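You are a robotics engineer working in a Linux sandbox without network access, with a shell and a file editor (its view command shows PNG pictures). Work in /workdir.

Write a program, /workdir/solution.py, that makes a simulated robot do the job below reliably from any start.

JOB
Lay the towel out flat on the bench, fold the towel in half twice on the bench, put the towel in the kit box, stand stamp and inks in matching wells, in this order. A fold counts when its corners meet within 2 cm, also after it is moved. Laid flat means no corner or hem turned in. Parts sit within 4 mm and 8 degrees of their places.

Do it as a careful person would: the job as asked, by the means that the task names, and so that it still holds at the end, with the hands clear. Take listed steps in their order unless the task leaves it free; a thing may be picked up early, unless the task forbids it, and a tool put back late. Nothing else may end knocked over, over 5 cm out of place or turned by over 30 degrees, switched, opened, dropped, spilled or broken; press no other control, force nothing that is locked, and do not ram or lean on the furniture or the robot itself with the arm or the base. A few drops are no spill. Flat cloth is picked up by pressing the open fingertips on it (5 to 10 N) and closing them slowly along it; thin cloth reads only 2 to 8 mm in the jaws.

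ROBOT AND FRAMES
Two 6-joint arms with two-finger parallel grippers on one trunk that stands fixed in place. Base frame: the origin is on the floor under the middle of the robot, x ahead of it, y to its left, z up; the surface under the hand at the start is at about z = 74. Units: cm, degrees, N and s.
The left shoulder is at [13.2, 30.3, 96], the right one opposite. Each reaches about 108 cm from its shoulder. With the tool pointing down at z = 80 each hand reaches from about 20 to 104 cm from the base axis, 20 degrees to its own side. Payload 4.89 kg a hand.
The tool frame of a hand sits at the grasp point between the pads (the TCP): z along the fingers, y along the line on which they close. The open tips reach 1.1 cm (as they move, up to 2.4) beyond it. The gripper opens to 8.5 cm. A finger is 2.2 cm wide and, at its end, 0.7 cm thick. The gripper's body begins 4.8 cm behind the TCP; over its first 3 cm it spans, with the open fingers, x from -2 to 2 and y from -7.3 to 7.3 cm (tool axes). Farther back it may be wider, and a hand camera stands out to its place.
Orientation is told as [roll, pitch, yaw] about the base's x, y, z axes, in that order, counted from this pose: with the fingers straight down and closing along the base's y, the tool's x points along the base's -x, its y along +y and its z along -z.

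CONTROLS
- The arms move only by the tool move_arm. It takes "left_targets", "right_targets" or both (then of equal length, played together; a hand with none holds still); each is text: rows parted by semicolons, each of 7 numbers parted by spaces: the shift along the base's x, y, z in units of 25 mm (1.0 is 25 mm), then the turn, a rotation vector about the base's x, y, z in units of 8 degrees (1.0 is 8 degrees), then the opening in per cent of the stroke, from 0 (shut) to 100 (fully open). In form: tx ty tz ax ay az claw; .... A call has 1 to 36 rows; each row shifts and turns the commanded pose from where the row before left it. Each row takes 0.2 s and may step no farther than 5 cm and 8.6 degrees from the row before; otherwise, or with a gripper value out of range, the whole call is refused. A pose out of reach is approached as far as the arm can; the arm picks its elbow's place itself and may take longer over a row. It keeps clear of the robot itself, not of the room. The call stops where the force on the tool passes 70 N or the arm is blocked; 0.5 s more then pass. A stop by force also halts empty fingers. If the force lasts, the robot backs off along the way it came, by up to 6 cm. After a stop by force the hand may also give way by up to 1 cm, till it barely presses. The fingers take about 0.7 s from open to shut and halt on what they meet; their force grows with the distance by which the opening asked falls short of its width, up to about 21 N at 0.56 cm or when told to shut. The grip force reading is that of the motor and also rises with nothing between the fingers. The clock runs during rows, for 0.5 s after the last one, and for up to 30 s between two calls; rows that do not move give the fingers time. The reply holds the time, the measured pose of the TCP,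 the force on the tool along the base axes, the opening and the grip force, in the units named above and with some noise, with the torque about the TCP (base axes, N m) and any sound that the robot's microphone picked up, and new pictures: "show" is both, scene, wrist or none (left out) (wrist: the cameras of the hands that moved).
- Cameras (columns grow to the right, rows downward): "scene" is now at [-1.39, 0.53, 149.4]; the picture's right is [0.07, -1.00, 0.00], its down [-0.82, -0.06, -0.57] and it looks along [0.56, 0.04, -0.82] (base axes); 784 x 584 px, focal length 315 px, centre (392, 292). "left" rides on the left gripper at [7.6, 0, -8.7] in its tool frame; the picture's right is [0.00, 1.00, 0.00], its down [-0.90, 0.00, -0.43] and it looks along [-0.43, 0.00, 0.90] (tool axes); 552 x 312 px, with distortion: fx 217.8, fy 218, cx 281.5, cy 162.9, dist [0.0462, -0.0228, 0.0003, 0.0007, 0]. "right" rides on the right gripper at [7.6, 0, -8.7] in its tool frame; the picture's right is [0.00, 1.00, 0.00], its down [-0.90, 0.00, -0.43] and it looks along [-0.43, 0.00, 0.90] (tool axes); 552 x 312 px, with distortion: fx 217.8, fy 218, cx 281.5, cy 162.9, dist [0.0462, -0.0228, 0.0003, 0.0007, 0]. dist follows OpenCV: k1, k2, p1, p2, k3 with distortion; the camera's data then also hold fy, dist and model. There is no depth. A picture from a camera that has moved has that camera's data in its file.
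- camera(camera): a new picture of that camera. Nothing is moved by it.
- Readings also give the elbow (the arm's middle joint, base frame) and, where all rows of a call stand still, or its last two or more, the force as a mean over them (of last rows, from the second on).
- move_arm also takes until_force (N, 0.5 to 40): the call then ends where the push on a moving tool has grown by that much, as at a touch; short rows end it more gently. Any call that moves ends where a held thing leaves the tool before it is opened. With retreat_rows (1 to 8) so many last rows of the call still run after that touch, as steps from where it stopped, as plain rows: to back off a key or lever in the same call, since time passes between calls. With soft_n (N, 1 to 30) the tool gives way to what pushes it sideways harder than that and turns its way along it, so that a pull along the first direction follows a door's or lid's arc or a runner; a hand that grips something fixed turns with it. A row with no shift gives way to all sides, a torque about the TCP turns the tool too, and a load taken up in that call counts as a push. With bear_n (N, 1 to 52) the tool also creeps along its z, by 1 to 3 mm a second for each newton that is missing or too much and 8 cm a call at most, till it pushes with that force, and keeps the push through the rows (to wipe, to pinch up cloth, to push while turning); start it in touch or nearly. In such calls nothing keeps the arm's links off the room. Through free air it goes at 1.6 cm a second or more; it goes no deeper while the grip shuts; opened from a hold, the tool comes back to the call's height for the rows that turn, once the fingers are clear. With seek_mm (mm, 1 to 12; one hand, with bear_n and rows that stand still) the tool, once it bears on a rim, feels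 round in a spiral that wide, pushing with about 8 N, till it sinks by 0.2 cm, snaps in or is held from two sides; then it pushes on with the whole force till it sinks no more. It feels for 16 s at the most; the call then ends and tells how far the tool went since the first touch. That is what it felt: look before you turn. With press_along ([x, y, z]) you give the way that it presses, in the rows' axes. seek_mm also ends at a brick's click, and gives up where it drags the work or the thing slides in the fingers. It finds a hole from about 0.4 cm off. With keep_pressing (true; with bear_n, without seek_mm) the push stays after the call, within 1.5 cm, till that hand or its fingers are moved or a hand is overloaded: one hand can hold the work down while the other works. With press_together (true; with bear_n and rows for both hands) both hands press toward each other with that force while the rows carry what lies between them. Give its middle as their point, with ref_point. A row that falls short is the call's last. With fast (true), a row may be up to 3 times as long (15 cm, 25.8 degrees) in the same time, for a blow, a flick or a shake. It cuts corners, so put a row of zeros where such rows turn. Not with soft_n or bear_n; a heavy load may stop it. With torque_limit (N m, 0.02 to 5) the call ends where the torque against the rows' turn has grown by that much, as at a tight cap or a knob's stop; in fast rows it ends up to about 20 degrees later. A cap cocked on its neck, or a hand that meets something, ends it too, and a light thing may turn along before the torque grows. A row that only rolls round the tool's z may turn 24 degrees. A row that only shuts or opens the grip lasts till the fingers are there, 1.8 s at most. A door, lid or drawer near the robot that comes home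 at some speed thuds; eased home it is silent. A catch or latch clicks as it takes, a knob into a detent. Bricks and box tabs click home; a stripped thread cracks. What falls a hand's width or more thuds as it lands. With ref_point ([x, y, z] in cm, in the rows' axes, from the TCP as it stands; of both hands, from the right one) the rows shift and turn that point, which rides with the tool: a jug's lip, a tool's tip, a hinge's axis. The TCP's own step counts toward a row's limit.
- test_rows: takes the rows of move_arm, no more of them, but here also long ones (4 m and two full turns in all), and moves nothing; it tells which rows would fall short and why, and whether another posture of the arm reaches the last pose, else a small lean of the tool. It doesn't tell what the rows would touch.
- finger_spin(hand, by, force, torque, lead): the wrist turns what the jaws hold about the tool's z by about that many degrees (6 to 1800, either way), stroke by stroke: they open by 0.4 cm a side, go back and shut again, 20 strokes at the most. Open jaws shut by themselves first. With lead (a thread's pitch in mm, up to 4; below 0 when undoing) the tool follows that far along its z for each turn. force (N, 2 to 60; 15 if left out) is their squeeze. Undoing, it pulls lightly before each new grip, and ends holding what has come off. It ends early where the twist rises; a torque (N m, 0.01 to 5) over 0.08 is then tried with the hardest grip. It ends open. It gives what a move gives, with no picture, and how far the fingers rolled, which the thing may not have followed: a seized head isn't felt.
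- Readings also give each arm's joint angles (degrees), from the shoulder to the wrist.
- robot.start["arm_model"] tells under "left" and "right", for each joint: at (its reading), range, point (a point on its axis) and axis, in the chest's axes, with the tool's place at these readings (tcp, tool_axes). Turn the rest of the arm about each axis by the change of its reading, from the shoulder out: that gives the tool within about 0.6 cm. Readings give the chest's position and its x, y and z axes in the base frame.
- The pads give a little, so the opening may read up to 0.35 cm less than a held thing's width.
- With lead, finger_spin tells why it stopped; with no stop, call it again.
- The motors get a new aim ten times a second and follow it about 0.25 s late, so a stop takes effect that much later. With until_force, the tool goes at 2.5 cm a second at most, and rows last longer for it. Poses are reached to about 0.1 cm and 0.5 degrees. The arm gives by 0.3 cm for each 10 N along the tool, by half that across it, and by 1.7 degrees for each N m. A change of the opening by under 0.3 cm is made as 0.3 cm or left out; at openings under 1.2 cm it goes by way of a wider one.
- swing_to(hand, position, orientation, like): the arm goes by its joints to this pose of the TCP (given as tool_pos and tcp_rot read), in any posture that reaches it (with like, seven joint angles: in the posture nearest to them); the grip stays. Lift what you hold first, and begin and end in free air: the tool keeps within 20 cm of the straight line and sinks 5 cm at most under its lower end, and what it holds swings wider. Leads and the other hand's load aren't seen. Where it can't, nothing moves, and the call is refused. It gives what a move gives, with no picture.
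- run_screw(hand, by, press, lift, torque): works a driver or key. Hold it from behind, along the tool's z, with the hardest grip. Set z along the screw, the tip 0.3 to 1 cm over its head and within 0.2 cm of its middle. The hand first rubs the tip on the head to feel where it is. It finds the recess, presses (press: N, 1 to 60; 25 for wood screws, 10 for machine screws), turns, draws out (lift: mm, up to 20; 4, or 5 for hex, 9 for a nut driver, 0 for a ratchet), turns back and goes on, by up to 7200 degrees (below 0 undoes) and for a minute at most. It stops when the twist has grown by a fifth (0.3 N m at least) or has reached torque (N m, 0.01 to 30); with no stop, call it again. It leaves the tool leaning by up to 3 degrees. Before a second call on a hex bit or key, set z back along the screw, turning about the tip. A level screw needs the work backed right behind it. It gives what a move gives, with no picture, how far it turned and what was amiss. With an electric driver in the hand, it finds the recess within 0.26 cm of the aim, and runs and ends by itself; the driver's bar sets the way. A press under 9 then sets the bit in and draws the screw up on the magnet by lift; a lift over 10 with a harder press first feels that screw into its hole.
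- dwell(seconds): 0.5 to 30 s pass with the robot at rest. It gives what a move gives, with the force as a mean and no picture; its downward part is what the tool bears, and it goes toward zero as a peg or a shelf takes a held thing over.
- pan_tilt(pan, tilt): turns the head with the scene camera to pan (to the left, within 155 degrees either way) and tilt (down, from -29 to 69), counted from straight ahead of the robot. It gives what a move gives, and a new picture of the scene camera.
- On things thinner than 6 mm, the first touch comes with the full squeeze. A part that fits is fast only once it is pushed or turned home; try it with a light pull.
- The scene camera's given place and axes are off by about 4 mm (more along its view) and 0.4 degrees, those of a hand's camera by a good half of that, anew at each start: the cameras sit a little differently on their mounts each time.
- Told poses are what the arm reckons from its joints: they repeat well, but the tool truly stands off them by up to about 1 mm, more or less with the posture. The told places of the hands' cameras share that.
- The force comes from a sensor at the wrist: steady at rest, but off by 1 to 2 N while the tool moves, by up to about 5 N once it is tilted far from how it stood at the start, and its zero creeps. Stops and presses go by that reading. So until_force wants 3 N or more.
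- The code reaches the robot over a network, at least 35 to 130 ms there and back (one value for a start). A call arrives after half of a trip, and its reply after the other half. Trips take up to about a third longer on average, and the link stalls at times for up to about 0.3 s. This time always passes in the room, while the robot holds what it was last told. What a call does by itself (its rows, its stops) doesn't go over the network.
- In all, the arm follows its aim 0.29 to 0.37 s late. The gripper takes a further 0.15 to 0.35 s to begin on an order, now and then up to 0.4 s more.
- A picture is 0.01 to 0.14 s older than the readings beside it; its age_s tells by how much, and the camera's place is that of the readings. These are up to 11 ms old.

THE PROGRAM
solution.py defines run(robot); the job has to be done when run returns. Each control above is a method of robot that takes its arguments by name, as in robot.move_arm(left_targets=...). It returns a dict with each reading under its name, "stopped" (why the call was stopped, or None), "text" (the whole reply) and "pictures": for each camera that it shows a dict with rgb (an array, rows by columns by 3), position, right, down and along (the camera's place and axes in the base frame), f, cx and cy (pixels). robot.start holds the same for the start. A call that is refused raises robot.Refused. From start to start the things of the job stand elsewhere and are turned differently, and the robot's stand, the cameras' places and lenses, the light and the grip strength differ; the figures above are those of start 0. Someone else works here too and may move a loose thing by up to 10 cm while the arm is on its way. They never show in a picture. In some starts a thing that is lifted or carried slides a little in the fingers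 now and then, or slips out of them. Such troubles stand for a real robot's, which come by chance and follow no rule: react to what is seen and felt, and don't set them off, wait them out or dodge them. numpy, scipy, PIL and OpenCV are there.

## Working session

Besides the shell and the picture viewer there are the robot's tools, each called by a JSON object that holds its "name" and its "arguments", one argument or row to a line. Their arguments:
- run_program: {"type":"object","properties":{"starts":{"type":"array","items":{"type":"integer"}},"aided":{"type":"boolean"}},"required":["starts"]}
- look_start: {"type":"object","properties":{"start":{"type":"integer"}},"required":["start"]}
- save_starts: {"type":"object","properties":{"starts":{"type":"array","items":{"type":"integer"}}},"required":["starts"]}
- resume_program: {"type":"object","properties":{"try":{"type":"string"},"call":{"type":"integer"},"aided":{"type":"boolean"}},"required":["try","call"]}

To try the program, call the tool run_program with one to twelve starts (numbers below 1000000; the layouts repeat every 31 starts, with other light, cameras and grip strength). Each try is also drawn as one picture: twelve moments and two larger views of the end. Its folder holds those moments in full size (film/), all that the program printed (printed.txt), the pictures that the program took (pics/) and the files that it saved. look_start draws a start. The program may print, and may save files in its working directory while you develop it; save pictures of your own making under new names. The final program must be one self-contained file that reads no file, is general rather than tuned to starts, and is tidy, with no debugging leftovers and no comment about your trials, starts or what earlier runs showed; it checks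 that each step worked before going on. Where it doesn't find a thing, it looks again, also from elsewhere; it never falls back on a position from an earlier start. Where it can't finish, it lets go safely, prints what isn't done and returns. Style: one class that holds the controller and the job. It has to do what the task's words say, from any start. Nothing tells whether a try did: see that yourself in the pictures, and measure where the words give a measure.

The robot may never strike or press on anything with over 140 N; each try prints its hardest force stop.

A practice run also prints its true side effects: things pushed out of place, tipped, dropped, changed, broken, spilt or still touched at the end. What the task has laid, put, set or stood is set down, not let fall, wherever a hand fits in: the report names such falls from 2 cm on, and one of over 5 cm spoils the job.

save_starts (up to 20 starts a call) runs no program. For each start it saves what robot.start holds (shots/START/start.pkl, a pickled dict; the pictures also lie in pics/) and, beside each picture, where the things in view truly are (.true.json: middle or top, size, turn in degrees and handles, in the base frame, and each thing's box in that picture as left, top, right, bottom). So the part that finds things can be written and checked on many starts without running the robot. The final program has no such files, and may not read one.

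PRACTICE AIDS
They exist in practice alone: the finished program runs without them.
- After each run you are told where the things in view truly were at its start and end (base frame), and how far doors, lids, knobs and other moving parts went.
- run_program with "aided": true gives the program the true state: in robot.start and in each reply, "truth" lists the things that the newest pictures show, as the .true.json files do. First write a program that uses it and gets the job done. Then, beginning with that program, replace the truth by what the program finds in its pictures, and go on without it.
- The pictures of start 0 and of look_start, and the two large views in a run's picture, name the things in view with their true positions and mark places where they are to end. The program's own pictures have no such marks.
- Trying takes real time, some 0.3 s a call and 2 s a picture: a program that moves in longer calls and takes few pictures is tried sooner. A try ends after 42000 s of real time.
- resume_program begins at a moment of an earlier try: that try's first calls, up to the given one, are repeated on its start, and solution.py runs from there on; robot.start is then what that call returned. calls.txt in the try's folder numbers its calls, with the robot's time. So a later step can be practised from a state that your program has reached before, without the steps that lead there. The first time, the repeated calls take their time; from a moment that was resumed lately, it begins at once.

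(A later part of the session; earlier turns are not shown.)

```bash
cd /workdir && grep '^>>' runs/031_start17/log.txt | cut -c1-150 | head -70
```

```text
>> @site [86. 29.] -10.0
>> SEEN 11 area 21 true 0.19 [35.9  2.  19.9 48.8] [23.2  0.9  2.   4.5] 7.8 Z [0.1 0.  0.  3.4] [15.5 16.7 18.6  6.2]
>> pinch 17 l w 0.16 c0 [-0.1  0.2  0.1] lean 2 sw 0
>> trail done 23
>> SEEN 25 area 34 true 0.35 [97.5 74.7 10.3 19.6] [ 0.5 53.9  0.2  0.6] 5.5 Z [0.5 0.3 0.1 0. ] [43.1  0.9 20.  24.1]
>> pinch 33 l w 0.0 c0 [ 0.1  0.1 -0.2] lean 2 sw 0 r w 0.23 c1 [-3.8  4.7 -0.5] lean 2 sw 0
>> pinch 43 l w 0.29 c0 [ 0.  -0.1  1.4] lean 2 sw 0
>> spread done 51
>> SEEN 58 area 58 true 0.58 [50.2 28.8 21.6 35.8] [4.5 0.2 0.1 3.6] 5.1 Z [1.8 0.4 0.5 0.4] [46.5 27.3 29.3 29.8]
>> pinch 66 l w 0.21 c0 [ 0.  -0.   0.9] lean 2 sw 0 r w 0.16 c2 [ 2.  11.  -0.6] lean 2 sw 0
>> spread done 74
>> SEEN 78 area 61 true 0.61 [62.8 28.6 10.9 45.4] [18.1  0.5  0.1  0.6] 14.4 Z [1.7 0.6 0.5 0.6] [46.  33.1 33.2 31.4]
>> pinch 86 l w 0.0 c0 [1.6 1.2 0.5] lean 2 sw 0 r w 0.21 c2 [-0.9  9.2 -1.1] lean 2 sw 0
>> pinch 96 l w 0.29 c0 [ 0.2 -1.   3.1] lean 2 sw 0
>> spread done 104
>> SEEN 111 area 62 true 0.62 [44.3 28.6 29.5 43.4] [1.5 0.2 0.1 8.7] 4.1 Z [0.8 0.6 0.5 0.4] [45.1 33.6 31.6 31.5]
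>> pinch 119 l w 0.21 c0 [0.  0.3 1. ] lean 2 sw 0 r w 0.16 c2 [-1.2 10.1 -0.6] lean 2 sw 0
>> spread done 127
>> SEEN 134 area 68 true 0.68 [46.8 29.9 34.5 42.7] [0.4 1.  0.1 9.6] 4.7 Z [0.7 0.6 4.1 0.5] [45.6 31.8 30.8 30. ]
>> pinch 142 l w 0.16 c0 [-0.   0.2  0.3] lean 2 sw 0 r w 0.21 c2 [-4.5 14.3  2.4] lean 2 sw 0
>> spread done 150
>> SEEN 152 area 60 true 0.6 [28.3 48.6 29.  27.9] [0.  0.1 3.6 6. ] 4.5 Z [0.4 0.1 3.1 0.7] [41.3 21.5 23.1 32.9]
>> pinch 160 l w 0.21 c0 [0.  0.1 0.9] lean 2 sw 0 r w 0.0 c1 [-5.6  3.7 -1.5] lean 40 sw -42
>> spread FAILED at 166 a corner could not be pinched
>> put_down done 171
>> SEEN 173 area 61 true 0.6 [29.2 50.3 29.5 27.6] [0.2 0.1 4.8 6.4] 4.7 Z [0.4 0.1 3.2 0.6] [40.9 22.  23.6 32.4]
>> pinch 181 l w 0.16 c0 [ 0.  -0.5  1.4] lean 2 sw 0 r w 0.29 c2 [-8.8 14.   2.1] lean 2 sw 0
>> spread done 189
>> SEEN 194 area 66 true 0.66 [46.6 30.9 32.3 42.2] [ 2.1  0.1  0.1 11.1] 5.2 Z [0.  2.9 3.4 0.5] [44.1 26.4 26.2 32.2]
>> pinch 202 l w 0.23 c0 [ 0.  -0.   1.3] lean 2 sw 0 r w 0.21 c2 [-9.  13.1  2.3] lean 2 sw 0
>> spread done 210
>> SEEN 217 area 68 true 0.68 [46.2 30.4 33.7 42.7] [1.7 0.1 0.  9.9] 4.6 Z [0.1 2.9 4.8 0.4] [44.3 29.8 28.3 32. ]
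>> pinch 225 l w 0.16 c0 [0.1 0.1 1.1] lean 2 sw 0 r w 0.21 c2 [-6.5 14.8  3.6] lean 2 sw 0
>> spread done 233
>> SEEN 238 area 65 true 0.65 [44.9 30.8 30.6 39.3] [1.6 0.2 0.1 9. ] 4.5 Z [1.4 3.  3.6 0.5] [43.4 25.4 23.5 33.1]
>> pinch 244 l w 0.16 c0 [ 0.  -0.1  0.9] lean 2 sw 0
>> trail done 250
>> SEEN 252 area 34 true 0.35 [23.5 33.2 26.5 40.3] [1.9 0.5 9.7 2.1] 4.1 Z [1.6 0.  0.1 1.6] [31.3 16.  18.  32.3]
>> pinch 260 l w 0.16 c0 [ 0.  -0.5  1. ] lean 2 sw 0 r w 0.16 c2 [ 0.  -0.1  0.5] lean 2 sw 0
>> spread done 269
>> SEEN 273 area 49 true 0.49 [26.6 57.4 27.4 19.5] [0.  0.2 1.1 0.1] 4.5 Z [1.  2.1 2.  0. ] [44.6 32.1 40.5 23.6]
>> spread FAILED at 277 the towel is not where it was
>> put_down done 281
>> SEEN 286 area 49 true 0.49 [27.1 57.5 27.1 19.4] [0.1 0.4 0.8 0.2] 4.5 Z [1.  2.1 2.  0. ] [44.6 32.1 40.5 23.6]
>> spread FAILED at 290 the towel is not where it was
>> put_down done 294
>> SEEN 299 area 49 true 0.49 [27.  57.4 27.3 19.4] [0.1 0.2 1.2 0.1] 4.5 Z [1.  2.1 2.  0. ] [44.6 32.1 40.5 23.6]
>> pinch 307 l w 0.16 c0 [-0.  -0.7  1.2] lean 2 sw 0 r w 0.21 c2 [0.  0.8 1. ] lean 2 sw 0
>> spread done 315
>> SEEN 319 area 52 true 0.53 [29.1 55.3 25.  17.4] [0.2 0.  0.4 0.1] 6.1 Z [0.4 1.3 2.2 0.3] [45.  32.3 45.  30. ]
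>> spread FAILED at 322 the towel is not where it was
>> put_down done 326
>> SEEN 330 area 52 true 0.53 [29.5 55.3 24.8 16.9] [0.5 0.1 0.4 0. ] 6.4 Z [0.4 1.3 2.2 0.3] [45.  32.3 45.  30. ]
>> pinch 336 l w 0.16 c0 [0.  0.  0.7] lean 2 sw 0
>> trail done 343
>> SEEN 345 area 32 true 0.31 [68.5 18.1 17.6 39.3] [14.5  7.   0.8  0.5] 5.6 Z [1.1 2.2 0.  1.8] [33.6 19.1 18.3 31. ]
>> pinch 353 l w 0.0 c0 [ 1.6 -0.2 -0.3] lean 2 sw 0 r w 0.21 c2 [-0.3 -4.7 -0.3] lean 2 sw 0
>> pinch 363 l w 0.65 c0 [-0.1 -1.8  1.6] lean 2 sw 0
>> spread done 371
>> SEEN 375 area 63 true 0.62 [30.3 64.  37.3 23.4] [ 0.3  0.3 13.3  0.1] 4.5 Z [2.1 2.5 0.5 0.2] [43.5  8.2 35.6 31.7]
>> pinch 383 l w 0.21 c3 [-0.   1.   0.3] lean 26 sw 30 r w 0.21 c2 [-9.2 -0.3 -1. ] lean 2 sw 0
>> spread done 391
>> SEEN 398 area 75 true 0.75 [39.4 18.2 43.4 80.4] [13.3  0.2  0.1 21.4] 13.5 Z [2.3 0.6 0.2 1.3] [44.9 10.8 46.  32.3]
>> pinch 406 l w 0.21 c3 [0.1 0.9 1.6] lean 2 sw 0 r w 0.23 c2 [-9.2  2.6 -1.1] lean 2 sw 0
>> spread done 414
>> SEEN 421 area 80 true 0.79 [41.  18.  43.2 80.2] [12.9  0.   0.1 21. ] 13.4 Z [0.1 0.5 0.1 0. ] [45.8 12.8 45.4 34. ]
>> pinch 429 l w 0.29 c3 [ 0.   0.1 -0.1] lean 2 sw 0 r w 0.21 c2 [-8.4  3.3 -1.1] lean 2 sw 0
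>> spread done 437
>> SEEN 441 area 79 true 0.78 [40.7 17.8 42.  78.6] [12.9  0.   0.1 19.2] 12.7 Z [0.1 1.2 0.2 0. ] [45.6 12.6 43.7 32.1]
>> pinch 449 l w 0.23 c3 [0.  0.5 0.2] lean 2 sw 0 r w 0.08 c2 [-9.   0.8 -1.1] lean 2 sw 0
```

```bash
cd /workdir && cat dev/crop.py; rm -f tmp/a.png; python3 dev/crop.py tmp/a.png 6 $(ls runs/031_start17/v*.png | head -24)
```

```text
# crop.py out cols files... : crops round the towel (true centre from states.pkl, nearest camera position)
import sys,json,cv2,numpy as np,os
sys.path.insert(0,'dev'); from t5 import recs
out,cols=sys.argv[1],int(sys.argv[2]); T=[]
for f in sys.argv[3:]:
    f,_,spec=f.partition('@'); im=cv2.imread(f)
    if spec: x,y,h=map(float,spec.split(','))
    else: x,y,h=im.shape[1]/2,im.shape[0]/2,im.shape[0]/2
    s=130/h
    T.append(cv2.warpAffine(im,np.float32([[s,0,182-s*x],[0,s,130-s*y]]),(364,260),flags=cv2.INTER_CUBIC)); cv2.putText(T[-1],f[5:8]+' '+f.split('start')[1].replace('/pics/',' ')[:-4],(2,12),0,.4,(0,0,255))
T+=[T[0]*0]*(-len(T)%cols); cv2.imwrite(out,np.vstack([np.hstack(T[i:i+cols]) for i in range(0,len(T),cols)]))
```

View /workdir/tmp/a.png

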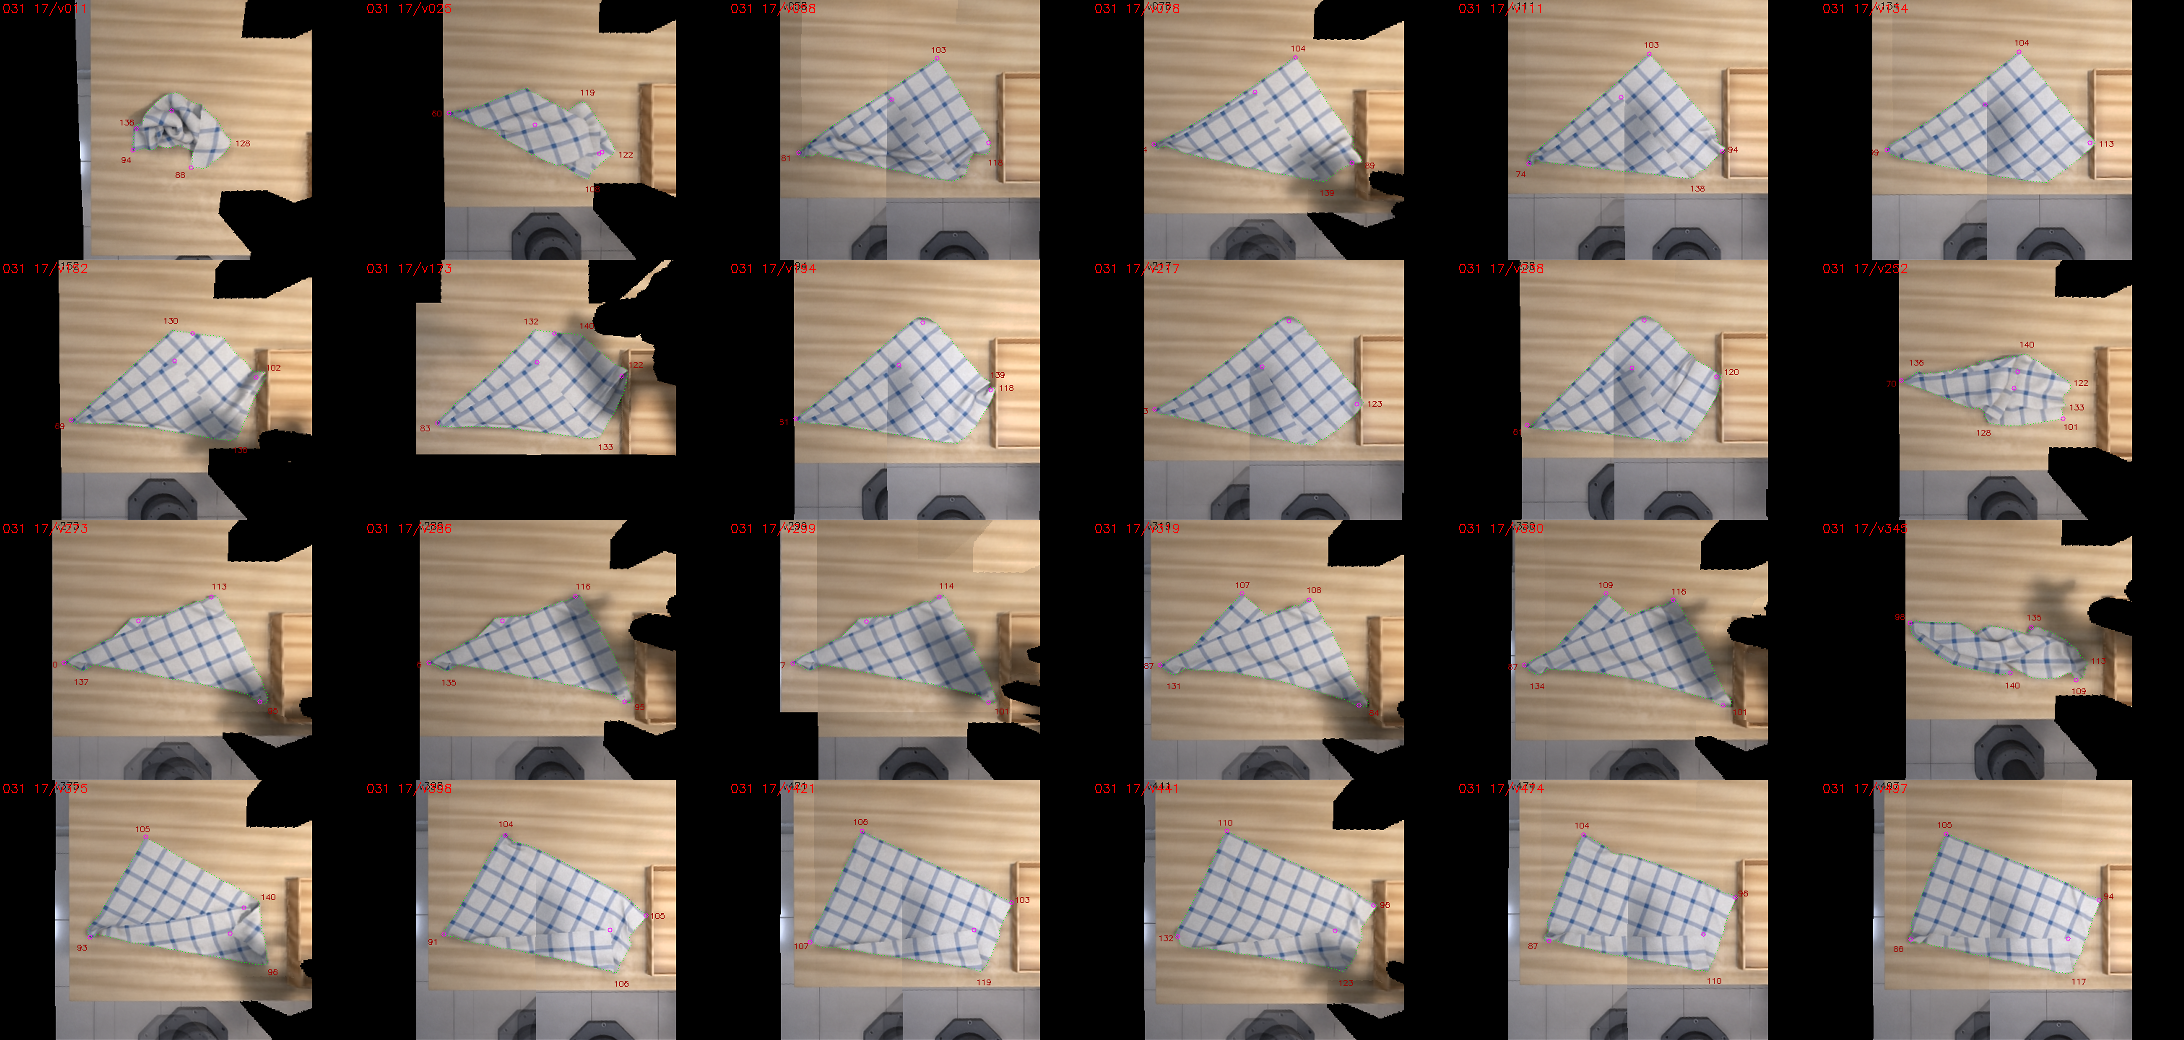

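```bash
cd /workdir && cat > tmp/q.py <<'E'
import sys,glob,re; sys.path.insert(0,'dev'); from t5 import *
for run in sorted(glob.glob('runs/'+sys.argv[1]+'*'),key=lambda r:int(r.split('start')[1])):
    L=open(run+'/log.txt').read().split('\n')
    for i,l in enumerate(L):
        if l.startswith('>> GAP '+sys.argv[2]+'.pin'):
            print(run[9:],L[i+1][5:])
            for k in range(i-4,i-2): print('     ',re.sub(r' r\d+ \S+',' ',L[k])[:110])
E
python3 tmp/q.py 031 f2
```

```text
start1 ('l', 0.72, 4.5, 3)
      177 t411   l[59.8,4.3,74.2,-3.5,1.1,15.8] F[-0.8,-5.1,5.7] w0.72 
      178 t412   l[59.9,4.5,75.4,-3.5,1.2,16.1] F[0.4,-0.6,-1.5] w0.72 
start2 ('r', 0.24, 4.5, 11)
      269 t629   r[74.6,15.9,74.3,-4.0,8.9,-16.5] F[-0.3,3.1,6.6] w0.24 
      270 t631   r[74.6,15.7,75.4,-4.0,8.9,-16.5] F[-0.9,-0.3,-0.3] w0.24 
start2 ('r', 0.28, 5.2, 10)
      283 t664   r[74.1,17.5,74.4,-2.5,9.9,-16.2] F[-0.8,0.2,7.7] w0.28 
      284 t666   r[74.1,17.4,75.4,-2.6,10.2,-15.6] F[-0.4,-0.8,0.1] w0.28 
start2 ('r', 0.36, 4.1, 11)
      295 t696   r[74.4,16.9,74.3,-3.0,9.3,-16.2] F[-1.7,2.6,7.1] w0.36 
      296 t698   r[74.5,16.8,75.4,-3.2,10.0,-15.9] F[-0.3,-0.5,0.4] w0.36 
start2 ('r', 0.4, 4.5, 20)
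      440 t1034   r[79.3,17.7,74.5,-4.6,19.4,-14.8] F[-0.9,3.1,6.7] w0.6 
      441 t1036   r[79.3,17.6,75.5,-4.8,20.2,-14.4] F[-1.9,-0.9,-0.1] w0.4 
start2 ('r', 0.36, 5.2, 16)
      452 t1067   r[79.2,16.5,74.5,-4.9,15.6,-13.8] F[0.1,3.1,7.4] w1.08 
      453 t1069   r[79.2,16.3,75.5,-5.0,15.8,-13.2] F[-2.1,-0.4,-0.1] w0.36 
start2 ('r', 0.76, 4.1, 16)
      464 t1099   r[79.1,16.3,74.5,-4.6,15.4,-14.0] F[-0.4,3.9,7.7] w0.76 
      465 t1100   r[79.2,16.2,75.5,-4.7,16.1,-13.8] F[-1.5,-0.3,-0.6] w0.76 
start8 ('l', 0.61, 4.5, 3)
      156 t354   l[73.1,36.2,74.2,-21.1,-5.6,-14.5] F[0.5,3.3,6.6] w0.65 
      157 t356   l[73.0,36.1,75.5,-21.1,-5.6,-14.5] F[-0.9,-0.3,-0.2] w0.61 
start11 ('r', 0.49, 4.5, 11)
      314 t737   r[69.7,23.4,74.5,2.8,10.9,-13.4] F[-3.1,-6.9,8.9] w0.65 
      315 t738   r[69.8,23.4,75.5,2.7,11.7,-12.5] F[-1.2,-1.3,-0.7] w0.49 
start11 ('r', 0.34, 5.2, 10)
      326 t768   r[69.9,21.5,74.5,2.7,11.1,-15.4] F[-2.9,0.0,7.4] w0.34 
      327 t770   r[69.9,21.4,75.6,2.7,11.1,-15.3] F[-1.1,-1.1,-0.4] w0.34 
start11 ('l', 0.72, 4.5, 3)
      466 t1080   l[68.0,-11.2,74.3,-176.4,-0.7,15.5] F[0.3,-3.8,7.4] w0.72 
      467 t1081   l[68.0,-11.0,75.4,-176.4,-0.9,16.0] F[0.0,0.4,-0.6] w0.72 
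start16 ('l', 0.38, 4.5, 3)
      332 t747   l[81.7,21.3,74.2,0.4,0.1,-15.8] F[0.7,2.7,8.4] w0.45 
      333 t748   l[81.7,21.2,75.4,0.3,-0.1,-15.9] F[0.7,0.5,2.2] w0.38 
start16 ('l', 0.38, 5.2, 3)
      342 t770   l[82.0,19.7,74.4,-0.4,0.1,-15.9] F[1.3,2.4,8.4] w0.77 
      343 t771   l[82.0,19.6,75.5,-0.4,0.1,-15.8] F[0.9,0.3,2.0] w0.38 
start16 ('r', 0.35, 4.1, 36)
      353 t795   r[83.1,20.4,74.8,-0.3,36.5,-13.5] F[2.0,4.7,8.2] w0.45 
      354 t796   r[83.2,20.3,75.8,-0.2,37.6,-12.5] F[1.1,0.5,0.3] w0.35 
start16 ('l', 0.29, 4.5, 18)
      429 t965   l[80.2,-17.6,74.6,-1.8,18.9,12.3] F[0.7,-3.5,8.5] w0.64 
      430 t967   l[80.2,-17.5,75.5,-1.5,19.8,11.7] F[-0.4,-0.4,-0.7] w0.29 
start16 ('l', 0.29, 5.2, 3)
      439 t987   l[80.2,21.0,74.2,-2.3,-0.4,-16.0] F[1.4,2.2,5.9] w0.29 
      440 t989   l[80.2,21.1,75.6,-2.2,-0.4,-16.0] F[0.7,0.1,2.0] w0.29 
start16 ('l', 0.38, 4.1, 16)
      449 t1009   l[79.8,-17.2,74.5,-2.2,16.9,12.1] F[0.1,-4.2,7.5] w0.38 
      450 t1010   l[79.9,-17.1,75.5,-2.1,17.8,11.7] F[-0.8,-0.5,-0.8] w0.38 
start22 ('r', 0.39, 4.5, 20)
      170 t390   r[79.1,19.9,74.6,6.4,22.2,-12.3] F[1.1,4.4,7.5] w0.48 
      171 t391   r[79.3,19.8,75.5,6.3,22.9,-12.0] F[0.5,0.7,0.1] w0.39 
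start22 ('r', 0.36, 5.2, 18)
      182 t422   r[79.5,17.9,74.5,5.0,19.5,-14.0] F[-1.9,2.3,6.2] w0.36 
      183 t424   r[79.5,17.7,75.6,4.7,20.9,-13.5] F[0.1,1.1,0.2] w0.36 
start22 ('r', 0.28, 4.5, 20)
      432 t1011   r[82.1,16.1,74.5,0.9,20.4,-12.8] F[-0.3,6.2,7.9] w0.53 
      433 t1013   r[82.1,15.9,75.5,1.1,21.6,-12.3] F[0.6,0.8,0.0] w0.28 
start22 ('r', 0.28, 5.2, 18)
      444 t1043   r[82.1,14.7,74.5,0.1,18.4,-14.2] F[1.5,5.2,8.5] w0.31 
      445 t1045   r[82.2,14.6,75.4,0.5,19.2,-13.2] F[-0.1,0.8,0.2] w0.28 
start22 ('r', 0.28, 4.1, 18)
      456 t1075   r[82.1,15.1,74.5,0.6,18.2,-12.9] F[0.4,4.5,8.2] w0.53 
      457 t1077   r[82.1,15.0,75.5,0.4,19.2,-12.5] F[-0.4,1.2,0.2] w0.28 
```

```bash
cd /workdir && for s in "2 465 473" "11 467 477" "1 178 186" "8 157 165"; do set -- $s; awk -v a=$2 -v b=$3 '($1+0>=a && $1+0<b) || ($2=="GAP" && ($4==b || $4==a+1))' runs/031_start$1/log.txt | sed -E 's/ t[0-9]+ r[0-9]+ fold_crosswise//' | cut -c1-190; echo; done; cat tmp/k.py; python3 -c "import mujoco" ; nproc; which gcc g++ cc
```

```text
465 t1100 r2573 take_edge/pinch/lift  r[79.2,16.2,75.5,-4.7,16.1,-13.8] F[-1.5,-0.3,-0.6] w0.76 
466/take_edge scene 
>> GAP f2.pin 466 03/12 1.1 1.4 [-1.0, -0.3, -0.3] [0.0, -0.7, -1.2] top 3.2
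467/carry  r[76.1,-2.7,95.0,-4.5,-0.1,0.1] F[-0.1,-0.1,-0.8] w0.76 
468/carry  r[74.5,-21.4,75.8,-4.6,3.0,34.9] F[-1.4,-1.1,1.8] w0.76 
469/release/set_jaws  r[74.4,-21.4,75.8,-4.7,3.1,34.9] F[-1.4,-1.0,1.1] w1.56 
470/release  r[74.2,-24.9,82.0,-4.9,0.1,-0.0] F[-0.7,-0.3,-1.1] w1.56 
471 t1116 r2614 release/shake_off/set_jaws  r[74.2,-24.9,82.0,-4.9,0.1,-0.0] F[-0.8,0.1,-0.9] w8.52 
472 t1118 r2615 release/shake_off/lift  r[74.2,-24.9,86.9,-4.9,0.0,0.0] F[0.0,-0.5,-0.3] w8.52 
>> GAP f2.rel 473 03/12 4.4 1.2 01/23 4.2 5.8 02/13 4.0 5.5 [[3.3,2.5,0.3],[0.0,0.0,0.0],[-0.1,0.6,1.0],[5.3,-1.4,0.0]] top 4.5

467 t1081 r2940 take_edge/pinch/lift  l[68.0,-11.0,75.4,-176.4,-0.9,16.0] F[0.0,0.4,-0.6] w0.72 
468/take_edge scene 
>> GAP f2.pin 468 03/12 0.6 1.7 [-0.4, 0.1, -0.5] [0.5, -0.5, -1.6] top 3.1
469/carry  l[66.4,8.2,94.5,-176.5,-0.0,0.2] F[0.4,0.3,-0.9] w0.72 
470/carry  l[65.5,20.2,84.0,90.9,0.8,-13.0] F[1.3,0.9,1.2] w0.3 
471/carry  l[65.1,27.4,75.8,183.4,2.1,-35.3] F[1.6,2.2,4.3] w0.3 
472/release/set_jaws  l[65.1,27.4,75.8,183.4,2.1,-35.3] F[1.5,2.3,3.7] w1.6 
473/release  l[64.8,30.8,81.1,-70.9,0.4,-10.3] F[1.4,1.4,0.8] w1.63 
474/release  l[64.9,30.8,82.0,-173.2,-0.3,-0.1] F[0.7,0.6,0.2] w1.63 
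475 t1112 r3026 release/shake_off/set_jaws  l[64.9,30.8,82.0,-173.1,-0.3,-0.1] F[0.7,0.7,0.1] w8.51 
476 t1114 r3027 release/shake_off/lift  l[64.9,30.8,87.0,-173.1,-0.1,-0.1] F[0.5,0.4,-0.3] w8.51 
>> GAP f2.rel 477 03/12 0.7 5.0 01/23 11.9 6.6 02/13 7.0 11.5 [[0.0,0.0,0.0],[6.6,-9.9,0.4],[4.3,-5.5,0.2],[0.5,-0.1,0.5]] top 6.0

178 t412 r1274 take_edge/pinch/lift  l[59.9,4.5,75.4,-3.5,1.2,16.1] F[0.4,-0.6,-1.5] w0.72 
179/take_edge scene 
>> GAP f2.pin 179 03/12 2.4 1.5 [-0.1, 0.5, 2.3] [1.0, -0.4, 1.1] top 3.3
180/carry  l[60.6,23.6,94.5,-3.3,-0.2,0.0] F[0.0,-0.7,-0.9] w0.68 
181/carry  l[61.6,42.8,75.8,-3.3,-1.9,-35.1] F[-0.9,0.3,2.3] w0.65 
182/release/set_jaws  l[61.6,42.8,75.8,-3.4,-2.0,-35.1] F[-0.7,0.2,2.1] w1.56 
183/release  l[61.7,46.3,82.1,-3.2,0.2,0.2] F[0.4,-0.3,-0.1] w1.56 
184 t427 r1341 release/shake_off/set_jaws  l[61.7,46.3,82.0,-3.2,0.2,0.2] F[0.5,-0.2,-0.2] w8.51 
185 t429 r1342 release/shake_off/lift  l[61.8,46.3,87.0,-3.2,0.2,0.2] F[0.1,-0.2,-0.5] w8.51 
>> GAP f2.rel 186 03/12 1.3 1.4 01/23 1.2 2.4 02/13 1.4 2.1 [[0.5,-1.2,0.4],[0.9,-0.3,1.0],[0.0,0.0,0.0],[0.0,-2.2,1.0]] top 2.8

157 t356 r995 take_edge/pinch/lift  l[73.0,36.1,75.5,-21.1,-5.6,-14.5] F[-0.9,-0.3,-0.2] w0.61 
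158/take_edge scene 
>> GAP f2.pin 158 03/12 3.1 1.3 [-0.9, -1.7, 2.5] [1.2, 0.1, -0.3] top 3.5
159/carry  l[65.8,18.2,94.6,-21.1,-0.1,-0.4] F[-0.5,0.0,-0.4] w0.61 
160/carry  l[58.5,0.4,75.8,-21.4,3.7,9.1] F[-0.4,-0.8,0.0] w0.61 
161/release/set_jaws  l[58.4,0.4,75.8,-21.4,3.7,9.1] F[-0.1,-0.5,-0.1] w1.6 
162/release  l[57.2,-2.8,82.1,-21.4,-0.0,0.2] F[-0.5,-1.0,-0.4] w1.6 
163 t371 r1072 release/shake_off/set_jaws  l[57.2,-2.8,82.0,-21.4,-0.1,0.3] F[-0.8,-1.3,-0.2] w8.53 
164 t373 r1073 release/shake_off/lift  l[57.1,-2.8,87.0,-21.4,-0.0,0.2] F[-0.4,-0.8,-0.7] w8.53 
>> GAP f2.rel 165 03/12 1.8 1.2 01/23 1.5 2.3 02/13 0.9 2.8 [[0.0,0.0,0.3],[1.3,-0.7,0.3],[0.1,-0.9,0.5],[-0.4,1.0,1.7]] top 2.7

import sys; sys.path.insert(0,'dev'); from off import *; from t5 import recs
j=job(0); f=lambda v:str(np.round(v,1).tolist()).replace(' ','')
R={r[0]:r for r in recs('runs/'+sys.argv[1])}
for n in map(int,sys.argv[2:]):
    j.state.update(R[n][2]); print(n,f(R[n][3]['towel']['own_corners']) if R[n][1]=='camera' else ' '.join(f(j.pose(h))+'w%.2f'%j.width(h) for h in HANDS))
2which: no gcc in (/usr/local/sbin:/usr/local/bin:/usr/sbin:/usr/bin:/sbin:/bin)
which: no g++ in (/usr/local/sbin:/usr/local/bin:/usr/sbin:/usr/bin:/sbin:/bin)
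which: no cc in (/usr/local/sbin:/usr/local/bin:/usr/sbin:/usr/bin:/sbin:/bin)
```

```bash
cd /workdir && rm -f tmp/a.png; for s in "1 197" "2 485" "8 176" "11 488" "1 174" "2 460" "8 153" "11 463" "16 329" "16 425" "2 265" "5 116"; do set -- $s; echo -n "runs/031_start$1/v$2.png@180,180,100 "; done > tmp/l; python3 dev/crop.py tmp/a.png 4 $(cat tmp/l)
```

```text
(no output)
```

View /workdir/tmp/a.png

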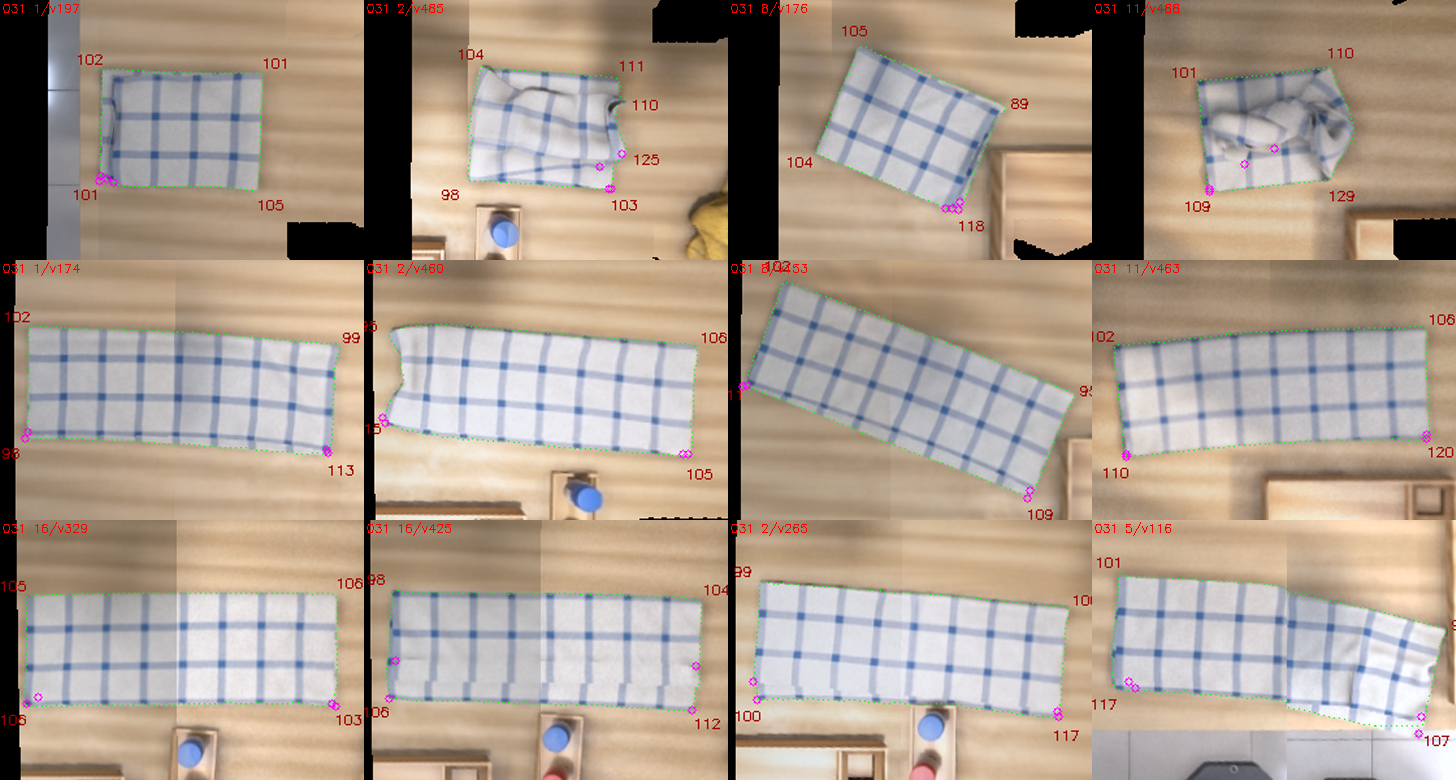

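```bash
cd /workdir && for r in runs/031_start*; do grep -E '^>> (GAP f1.(rel|out)|GAP f1.pin|pinch)' $r/log.txt | grep -B1 -A2 'f1.pin' | grep -v -e 'f1.pin' -e '^--' | sed -E "s/^>> (GAP )?//; s/03\/12//; s/ sw 0//g; s/, /,/g; s/^/${r#runs/031_start} /"; done
```

```text
1 pinch 146 l w 0.19 c1 [0.  0.1 0. ] lean 2 r w 0.19 c0 [-0.   0.2  0.4] lean 2
1 f1.rel 157  1.4 2.4 [0.8,0.8,0.9] [1.7,-1.2,1.1] top 1.7
1 f1.out 163  0.9 1.5 [0.5,0.1,0.8] [1.0,-0.4,1.1] top 1.7
11 pinch 284 l w 0.27 c3 [ 0.  -0.   0.5] lean 2 r w 0.19 c2 [-0.1  0.   0.4] lean 10
11 f1.rel 293  2.2 2.0 [-1.4,1.3,-1.1] [-0.6,-1.6,-1.1] top 1.7
11 f1.out 299  0.9 1.0 [-0.3,0.4,-0.8] [-0.7,0.2,-0.7] top 1.4
11 pinch 435 l w 0.19 c3 [-0.  -0.1  0.6] lean 2 r w 0.19 c2 [ 0.  -0.1 -0.2] lean 2
11 f1.rel 444  2.6 1.7 [-2.4,-0.4,-1.0] [-1.3,-0.4,-1.0] top 2.0
11 f1.out 450  1.8 0.8 [-1.5,-0.8,-0.5] [-0.6,0.5,-0.2] top 1.7
16 pinch 304 l w 0.16 c0 [ 0.1  1.5 -0.6] lean 36 sw 30 r w 0.26 c1 [ 0.1 -1.1  0.6] lean 36
16 f1.rel 313  2.3 1.5 [0.1,0.1,2.3] [0.3,0.8,1.2] top 2.4
16 f1.out 319  2.5 1.3 [-1.0,1.6,1.6] [0.3,0.7,1.0] top 1.7
16 pinch 400 l w 0.16 c3 [0.  1.7 0.9] lean 30 sw 15 r w 0.19 c2 [ 0.1 -0.5 -0.9] lean 34 sw -15
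16 f1.rel 409  6.1 6.6 [-5.9,0.6,-1.2] [-6.6,-0.5,0.4] top 1.6
16 f1.out 415  6.1 6.8 [-5.9,0.6,-1.2] [-6.8,0.6,0.5] top 1.5
2 pinch 85 l w 0.28 c1 [ 0.1  1.1 -0.3] lean 14 r w 0.12 c0 [-0.  -1.1 -0.3] lean 22
2 pinch 106 l w 0.2 c1 [-1.7  2.2  0.2] lean 2 r w 0.24 c0 [-1.  -3.9  1.3] lean 14
2 pinch 124 l w 0.04 c2 [ 2.5  0.8 -1. ] lean 10 r w 0.2 c3 [ 0.2 -0.9 -0.2] lean 12
2 pinch 240 l w 0.2 c3 [0.  1.2 0.3] lean 14 r w 0.16 c2 [ 0.1 -0.1  1.1] lean 10
2 f1.rel 249  3.6 1.4 [-3.5,0.1,-1.0] [-1.0,-0.7,-0.7] top 1.8
2 f1.out 255  3.0 1.1 [-2.9,-0.6,-0.6] [-0.9,-0.4,-0.5] top 1.8
2 pinch 411 l w 0.24 c3 [ 0.1  1.3 -0.6] lean 32 r w 0.2 c2 [ 0.  -1.2 -0.2] lean 16
2 f1.rel 420  1.9 2.8 [-1.7,0.7,-0.5] [-0.8,-1.8,-2.0] top 2.1
2 f1.out 426  1.1 1.3 [-1.0,-0.1,-0.5] [0.1,-0.6,-1.1] top 1.6
22 pinch 142 l w 0.28 c1 [0.  1.1 0.3] lean 28 r w 0.2 c0 [ 0.  -0.9 -0.7] lean 40 sw -15
22 f1.rel 151  2.1 1.1 [0.9,1.8,0.4] [0.9,-0.5,0.3] top 1.8
22 f1.out 156  0.6 1.1 [0.3,-0.1,0.5] [0.9,-0.5,0.3] top 1.8
22 pinch 403 l w 0.17 c0 [0.1 1.1 0.2] lean 34 sw 15 r w 0.25 c1 [ 0.  -1.3 -0.3] lean 38 sw -30
22 f1.rel 412  1.3 1.8 [0.0,-1.1,0.6] [0.8,1.2,1.0] top 1.9
22 f1.out 418  1.3 1.0 [-0.8,-0.9,0.5] [-0.1,0.4,0.9] top 1.6
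5 pinch 90 l w 0.15 c0 [ 0.  -0.2  0.7] lean 2 r w 0.2 c1 [ 0.  -0.5  0.5] lean 10
5 f1.rel 99  1.2 3.0 [-0.5,-0.6,0.9] [3.0,-0.1,0.1] top 1.8
5 f1.out 105  1.2 2.2 [-0.7,-0.7,0.7] [1.9,-1.2,0.0] top 1.8
8 pinch 127 l w 0.17 c0 [ 0.   0.6 -0.1] lean 10 r w 0.17 c1 [0.  0.2 1.6] lean 2
8 f1.rel 136  2.3 1.6 [1.1,-1.0,1.7] [1.5,0.3,-0.4] top 1.8
8 f1.out 142  1.2 1.3 [0.5,-0.4,1.1] [1.3,0.2,-0.2] top 1.7
```

```bash
cd /workdir && cat > dev/seq.py <<'E'
# seq.py RUN first last : sheet of top views with the action that followed
import sys,glob,re,cv2,numpy as np
T=[]
for spec in sys.argv[1:]:
    run,a,b=(spec.split(':')+['0','9999'])[:3] if spec.count(':')==0 else spec.split(':')
    acts={}; n=None
    for l in open(f'runs/{run}/log.txt'):
        w=l.split()
        if l.startswith('>> SEEN'): n=int(w[2]); acts[n]=[]
        elif n and l.startswith('>> pinch'):
            acts[n].append(' '.join(f'{h}{x} d{np.linalg.norm(np.array(v.split(),float)):.0f}' for h,x,v in re.findall(r'([lr]) w ([\d.]+) c\d \[([^\]]*)\]',l)))
        elif n and l.startswith('>>') and w[1] not in('GAP','BOX','w'): acts[n].append(' '.join(x for x in w[1:] if x not in('done','at') and not x.isdigit())[:36])
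    for n in acts:
        if int(a)<=n<=int(b):
            im=cv2.resize(cv2.imread(f'runs/{run}/v{n:03d}.png')[20:-20],(250,222),interpolation=cv2.INTER_AREA)
            for i,s in enumerate([f'{run[9:]}/{n}']+acts[n][:4]): cv2.putText(im,s,(2,11+12*i),0,.4,(0,0,0) if i else (0,0,255))
            T.append(im)
c=7; T+=[T[0]*0]*(-len(T)%c); cv2.imwrite('tmp/a.png',np.vstack([np.hstack(T[i:i+c]) for i in range(0,len(T),c)]))
E
rm -f tmp/a.png; python3 dev/seq.py 031_start11:0:280 031_start16:0:300
```

```text
(no output)
```

View /workdir/tmp/a.png

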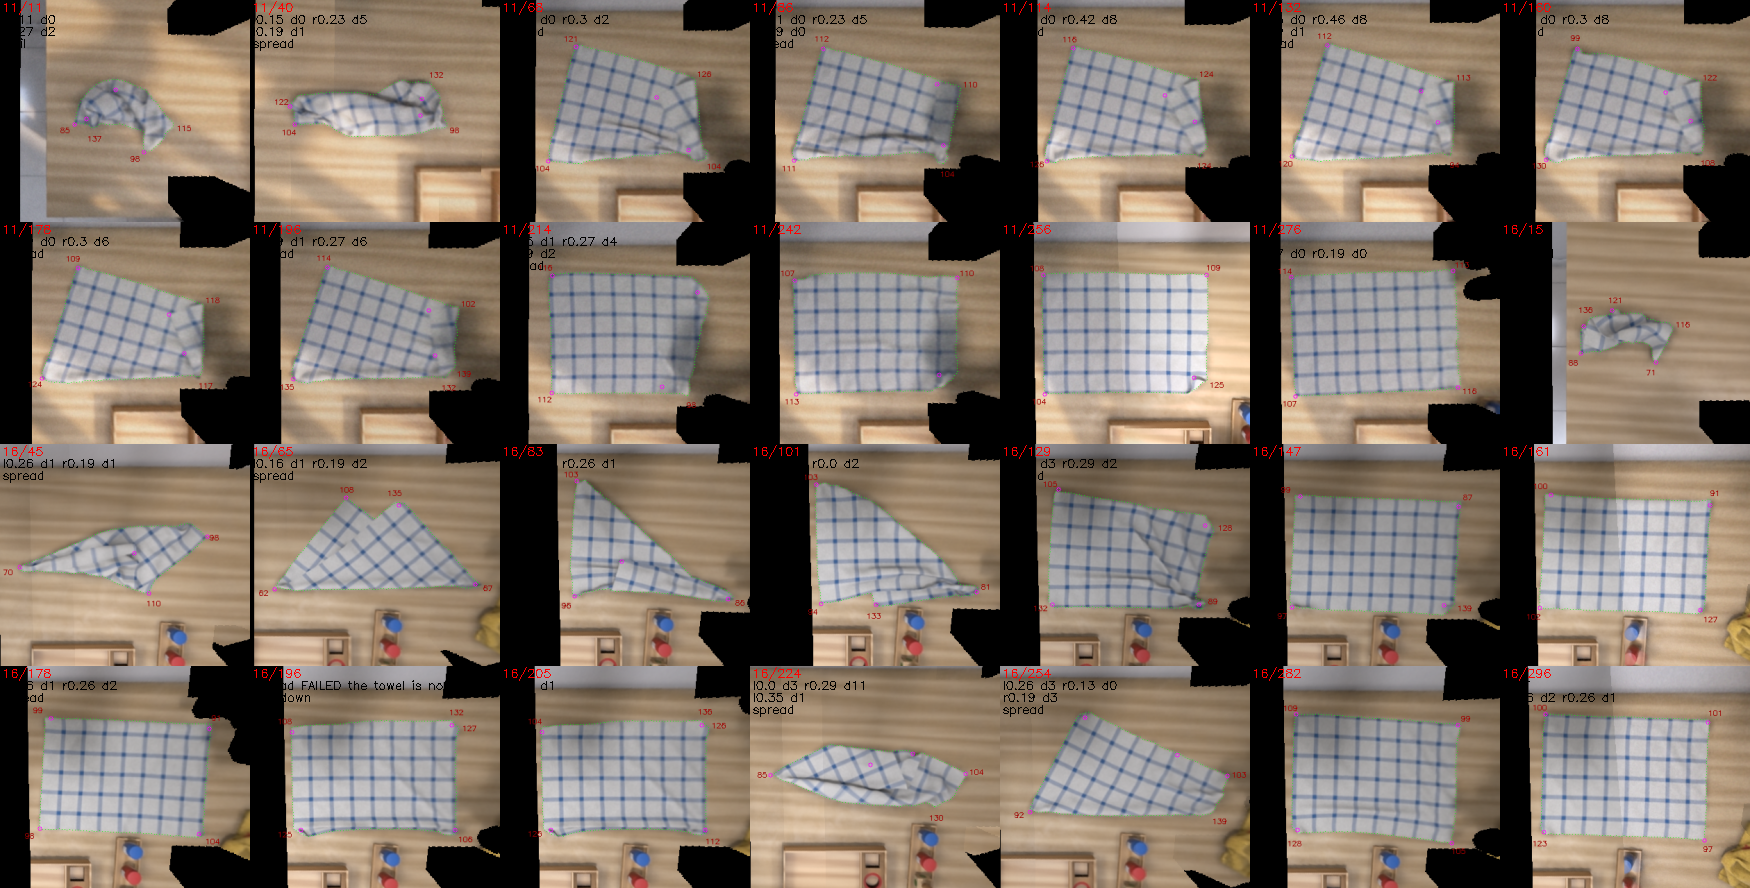

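```bash
cd /workdir && for r in runs/01[89]_* runs/02[0-8]_*; do echo "== $r"; grep -E '^>> ' $r/log.txt | grep -v -E 'SEEN|resumed|done|BOX|GAP' | sed -E 's/^>> //; s/ c[0-9] \[.*//; s/pinch [0-9]+ //' | cut -c1-50 | tr '\n' ';' | cut -c1-700; echo; done
```

```text
== runs/018_start12
w 0.32;

== runs/019_start12
w 0.27;

== runs/020_start12
w 0.81;

== runs/021_start12
w 0.59;w 0.32;

== runs/022_start12
w 0.76;w 0.92;

== runs/023_start12
w 0.81;X [17.3 24.  18.5 23.5];w 0.41;find_towel FAILED at 44 a hand did not get to its ;

== runs/024_start12
w 0.76;find_towel FAILED at 37 a hand did not get to its ;

== runs/025_start12
w 0.76;X [39.2 42.9] -89.87780915263211 24.29897874976838;w 0.27;

== runs/026_start12
w 0.24;

== runs/027_start12
w 0.89;w 0.35;

== runs/028_start12
w 0.81;w 0.41;
```

```bash
cd /workdir && for s in 1 2 8; do grep -E '^>> (GAP bx|w )' runs/031_start$s/log.txt | grep -A1 'bx' | sed -E 's/>> (GAP )?//; s/03\/12.*02\/13 [0-9.]+ [0-9.]+//'; echo; done; grep -E 'GAP' runs/028_start12/log.txt | sed -E 's/>> (GAP )?//; s/03\/12.*02\/13 [0-9.]+ [0-9.]+//'; awk '$1+0>=208 && $1+0<219' runs/031_start1/log.txt | sed -E 's/ t[0-9]+ r[0-9]+ [a-z_]*//' | cut -c1-120; rm -f tmp/a.png; for s in "1 207" "1 224" "8 213" "8 231"; do set -- $s; echo -n "runs/031_start$1/v$2.png@180,180,90 "; done > tmp/l; python3 dev/crop.py tmp/a.png 4 $(cat tmp/l)
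```

```text
bx.see 197  [[0.5,-1.2,0.4],[0.8,-0.3,0.9],[0.0,0.0,0.0],[-0.2,-2.3,1.1]] top 2.8
bx.see 207  [[-1.1,-0.6,0.4],[-0.1,-0.9,0.9],[0.0,0.0,0.0],[-2.6,-0.1,1.1]] top 2.8
bx.pin 212  [[-1.2,-0.7,0.4],[-0.2,-0.9,1.0],[0.0,0.0,0.0],[-2.9,-0.0,0.9]] top 5.2
w ('r', 0.3, 2.0, 11)
bx.rel 219  [[-3.1,-0.2,0.8],[-0.5,-0.7,1.5],[0.0,0.0,0.5],[-4.8,0.5,1.3]] top 3.5
bx.see 224  [[-3.1,-0.2,0.8],[-0.5,-0.7,1.5],[0.0,0.0,0.5],[-4.8,0.5,1.3]] top 3.5

bx.see 485  [[3.3,1.9,0.3],[0.0,0.0,0.0],[0.0,0.5,1.0],[5.3,-1.6,0.0]] top 4.5
bx.see 493  [[-1.7,3.2,0.3],[0.0,0.0,0.0],[-0.6,-0.0,1.1],[1.4,5.6,0.6]] top 4.3
bx.pin 499  [[-1.7,3.2,0.3],[0.0,0.0,0.0],[-0.6,-0.0,1.1],[1.4,5.6,0.6]] top 4.4
w ('r', 0.24, 2.0, 11)
bx.rel 507  [[-2.1,3.1,1.0],[0.0,0.0,0.5],[-0.3,-0.0,1.6],[0.8,5.4,2.9]] top 5.0
bx.see 512  [[-2.1,3.1,1.0],[0.0,0.0,0.5],[-0.3,-0.0,1.6],[0.8,5.4,2.9]] top 5.0

bx.see 176  [[0.0,0.0,0.2],[1.4,-0.8,0.3],[0.1,-0.9,0.5],[-0.5,1.0,1.3]] top 2.7
bx.see 185  [[0.0,0.0,0.2],[0.1,1.6,0.3],[0.8,0.5,0.5],[-0.8,-0.7,1.3]] top 2.6
bx.pin 191  [[0.0,0.0,0.1],[0.3,1.8,0.3],[0.9,0.7,0.5],[-0.9,-0.8,1.2]] top 4.1
w ('l', 0.2, 2.0, 11)
bx.see 199  [[0.0,0.0,0.1],[0.3,1.8,0.3],[1.0,0.7,0.5],[-0.8,-0.7,1.3]] top 2.6
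bx.pin 205  [[0.0,0.0,0.1],[0.3,1.7,0.3],[1.0,0.7,0.5],[-0.8,-0.8,1.3]] top 4.1
w ('l', 0.2, np.float64(2.4), 10)
bx.see 213  [[0.0,0.0,0.1],[0.4,1.8,0.3],[1.0,0.7,0.5],[-0.8,-0.8,1.3]] top 2.5
bx.pin 219  [[0.0,0.0,0.1],[0.4,1.8,0.3],[1.0,0.7,0.5],[-1.1,-1.3,1.1]] top 4.0
w ('l', 0.24, np.float64(2.8), 9)
bx.rel 226  [[0.0,0.0,0.6],[0.9,1.9,1.5],[1.1,0.6,1.6],[-1.6,-1.4,1.6]] top 3.3
bx.see 231  [[0.0,0.0,0.6],[0.9,1.9,1.5],[1.1,0.6,1.6],[-1.6,-1.4,1.6]] top 3.3

fold2 14  [[0.9,-0.6,0.6],[0.0,0.9,0.2],[0.0,0.0,0.0],[0.5,1.5,1.8]] top 3.2
ironed 22  [[0.7,-1.0,0.3],[0.0,0.8,0.2],[0.0,0.0,0.0],[0.5,-1.0,1.3]] top 2.6
moved 31  [[1.0,0.7,0.3],[-0.8,-0.0,0.2],[0.0,0.0,0.0],[1.1,0.5,1.3]] top 2.6
pinched 37  [[1.0,0.7,0.3],[-0.8,-0.0,0.2],[0.0,0.0,0.0],[0.9,0.5,1.3]] top 4.5
208/touch_down/travel  r[81.9,-21.8,76.9,-84.0,11.3,1.3] F[1.2,0.5,0.0] w2.85 
209/pinch/touch_down  r[82.0,-21.8,74.4,-84.0,11.4,1.3] F[0.9,0.4,1.3] w2.89 stopped in row 9 (right hand): the force on
210/pinch/stroke  r[83.5,-21.6,74.2,-84.0,16.2,1.4] F[-0.8,-0.1,7.0] w0.3 
211/pinch/lift  r[83.6,-21.6,75.4,-84.0,16.0,1.4] F[1.3,0.5,-0.5] w0.3 
212/take_edge scene 
213/draw_in/carry  r[49.2,-22.5,77.1,-88.4,14.8,0.5] F[1.6,0.3,-0.4] w0.3 
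214/draw_in/carry  r[48.5,-22.5,75.9,-88.4,15.2,0.6] F[1.2,0.7,-0.3] w0.3 
215/release/set_jaws  r[48.5,-22.5,75.9,-88.4,15.2,0.6] F[1.0,0.4,0.0] w1.6 
216/draw_in/release  r[47.1,-22.5,82.0,-88.3,-0.1,-0.1] F[0.1,0.5,-0.6] w1.6 
217/shake_off/set_jaws  r[47.1,-22.5,82.0,-88.3,-0.1,-0.1] F[0.2,0.4,-0.4] w8.51 
218/shake_off/lift  r[47.1,-22.5,87.0,-88.3,-0.1,-0.1] F[-0.1,0.7,-0.6] w8.51 
```

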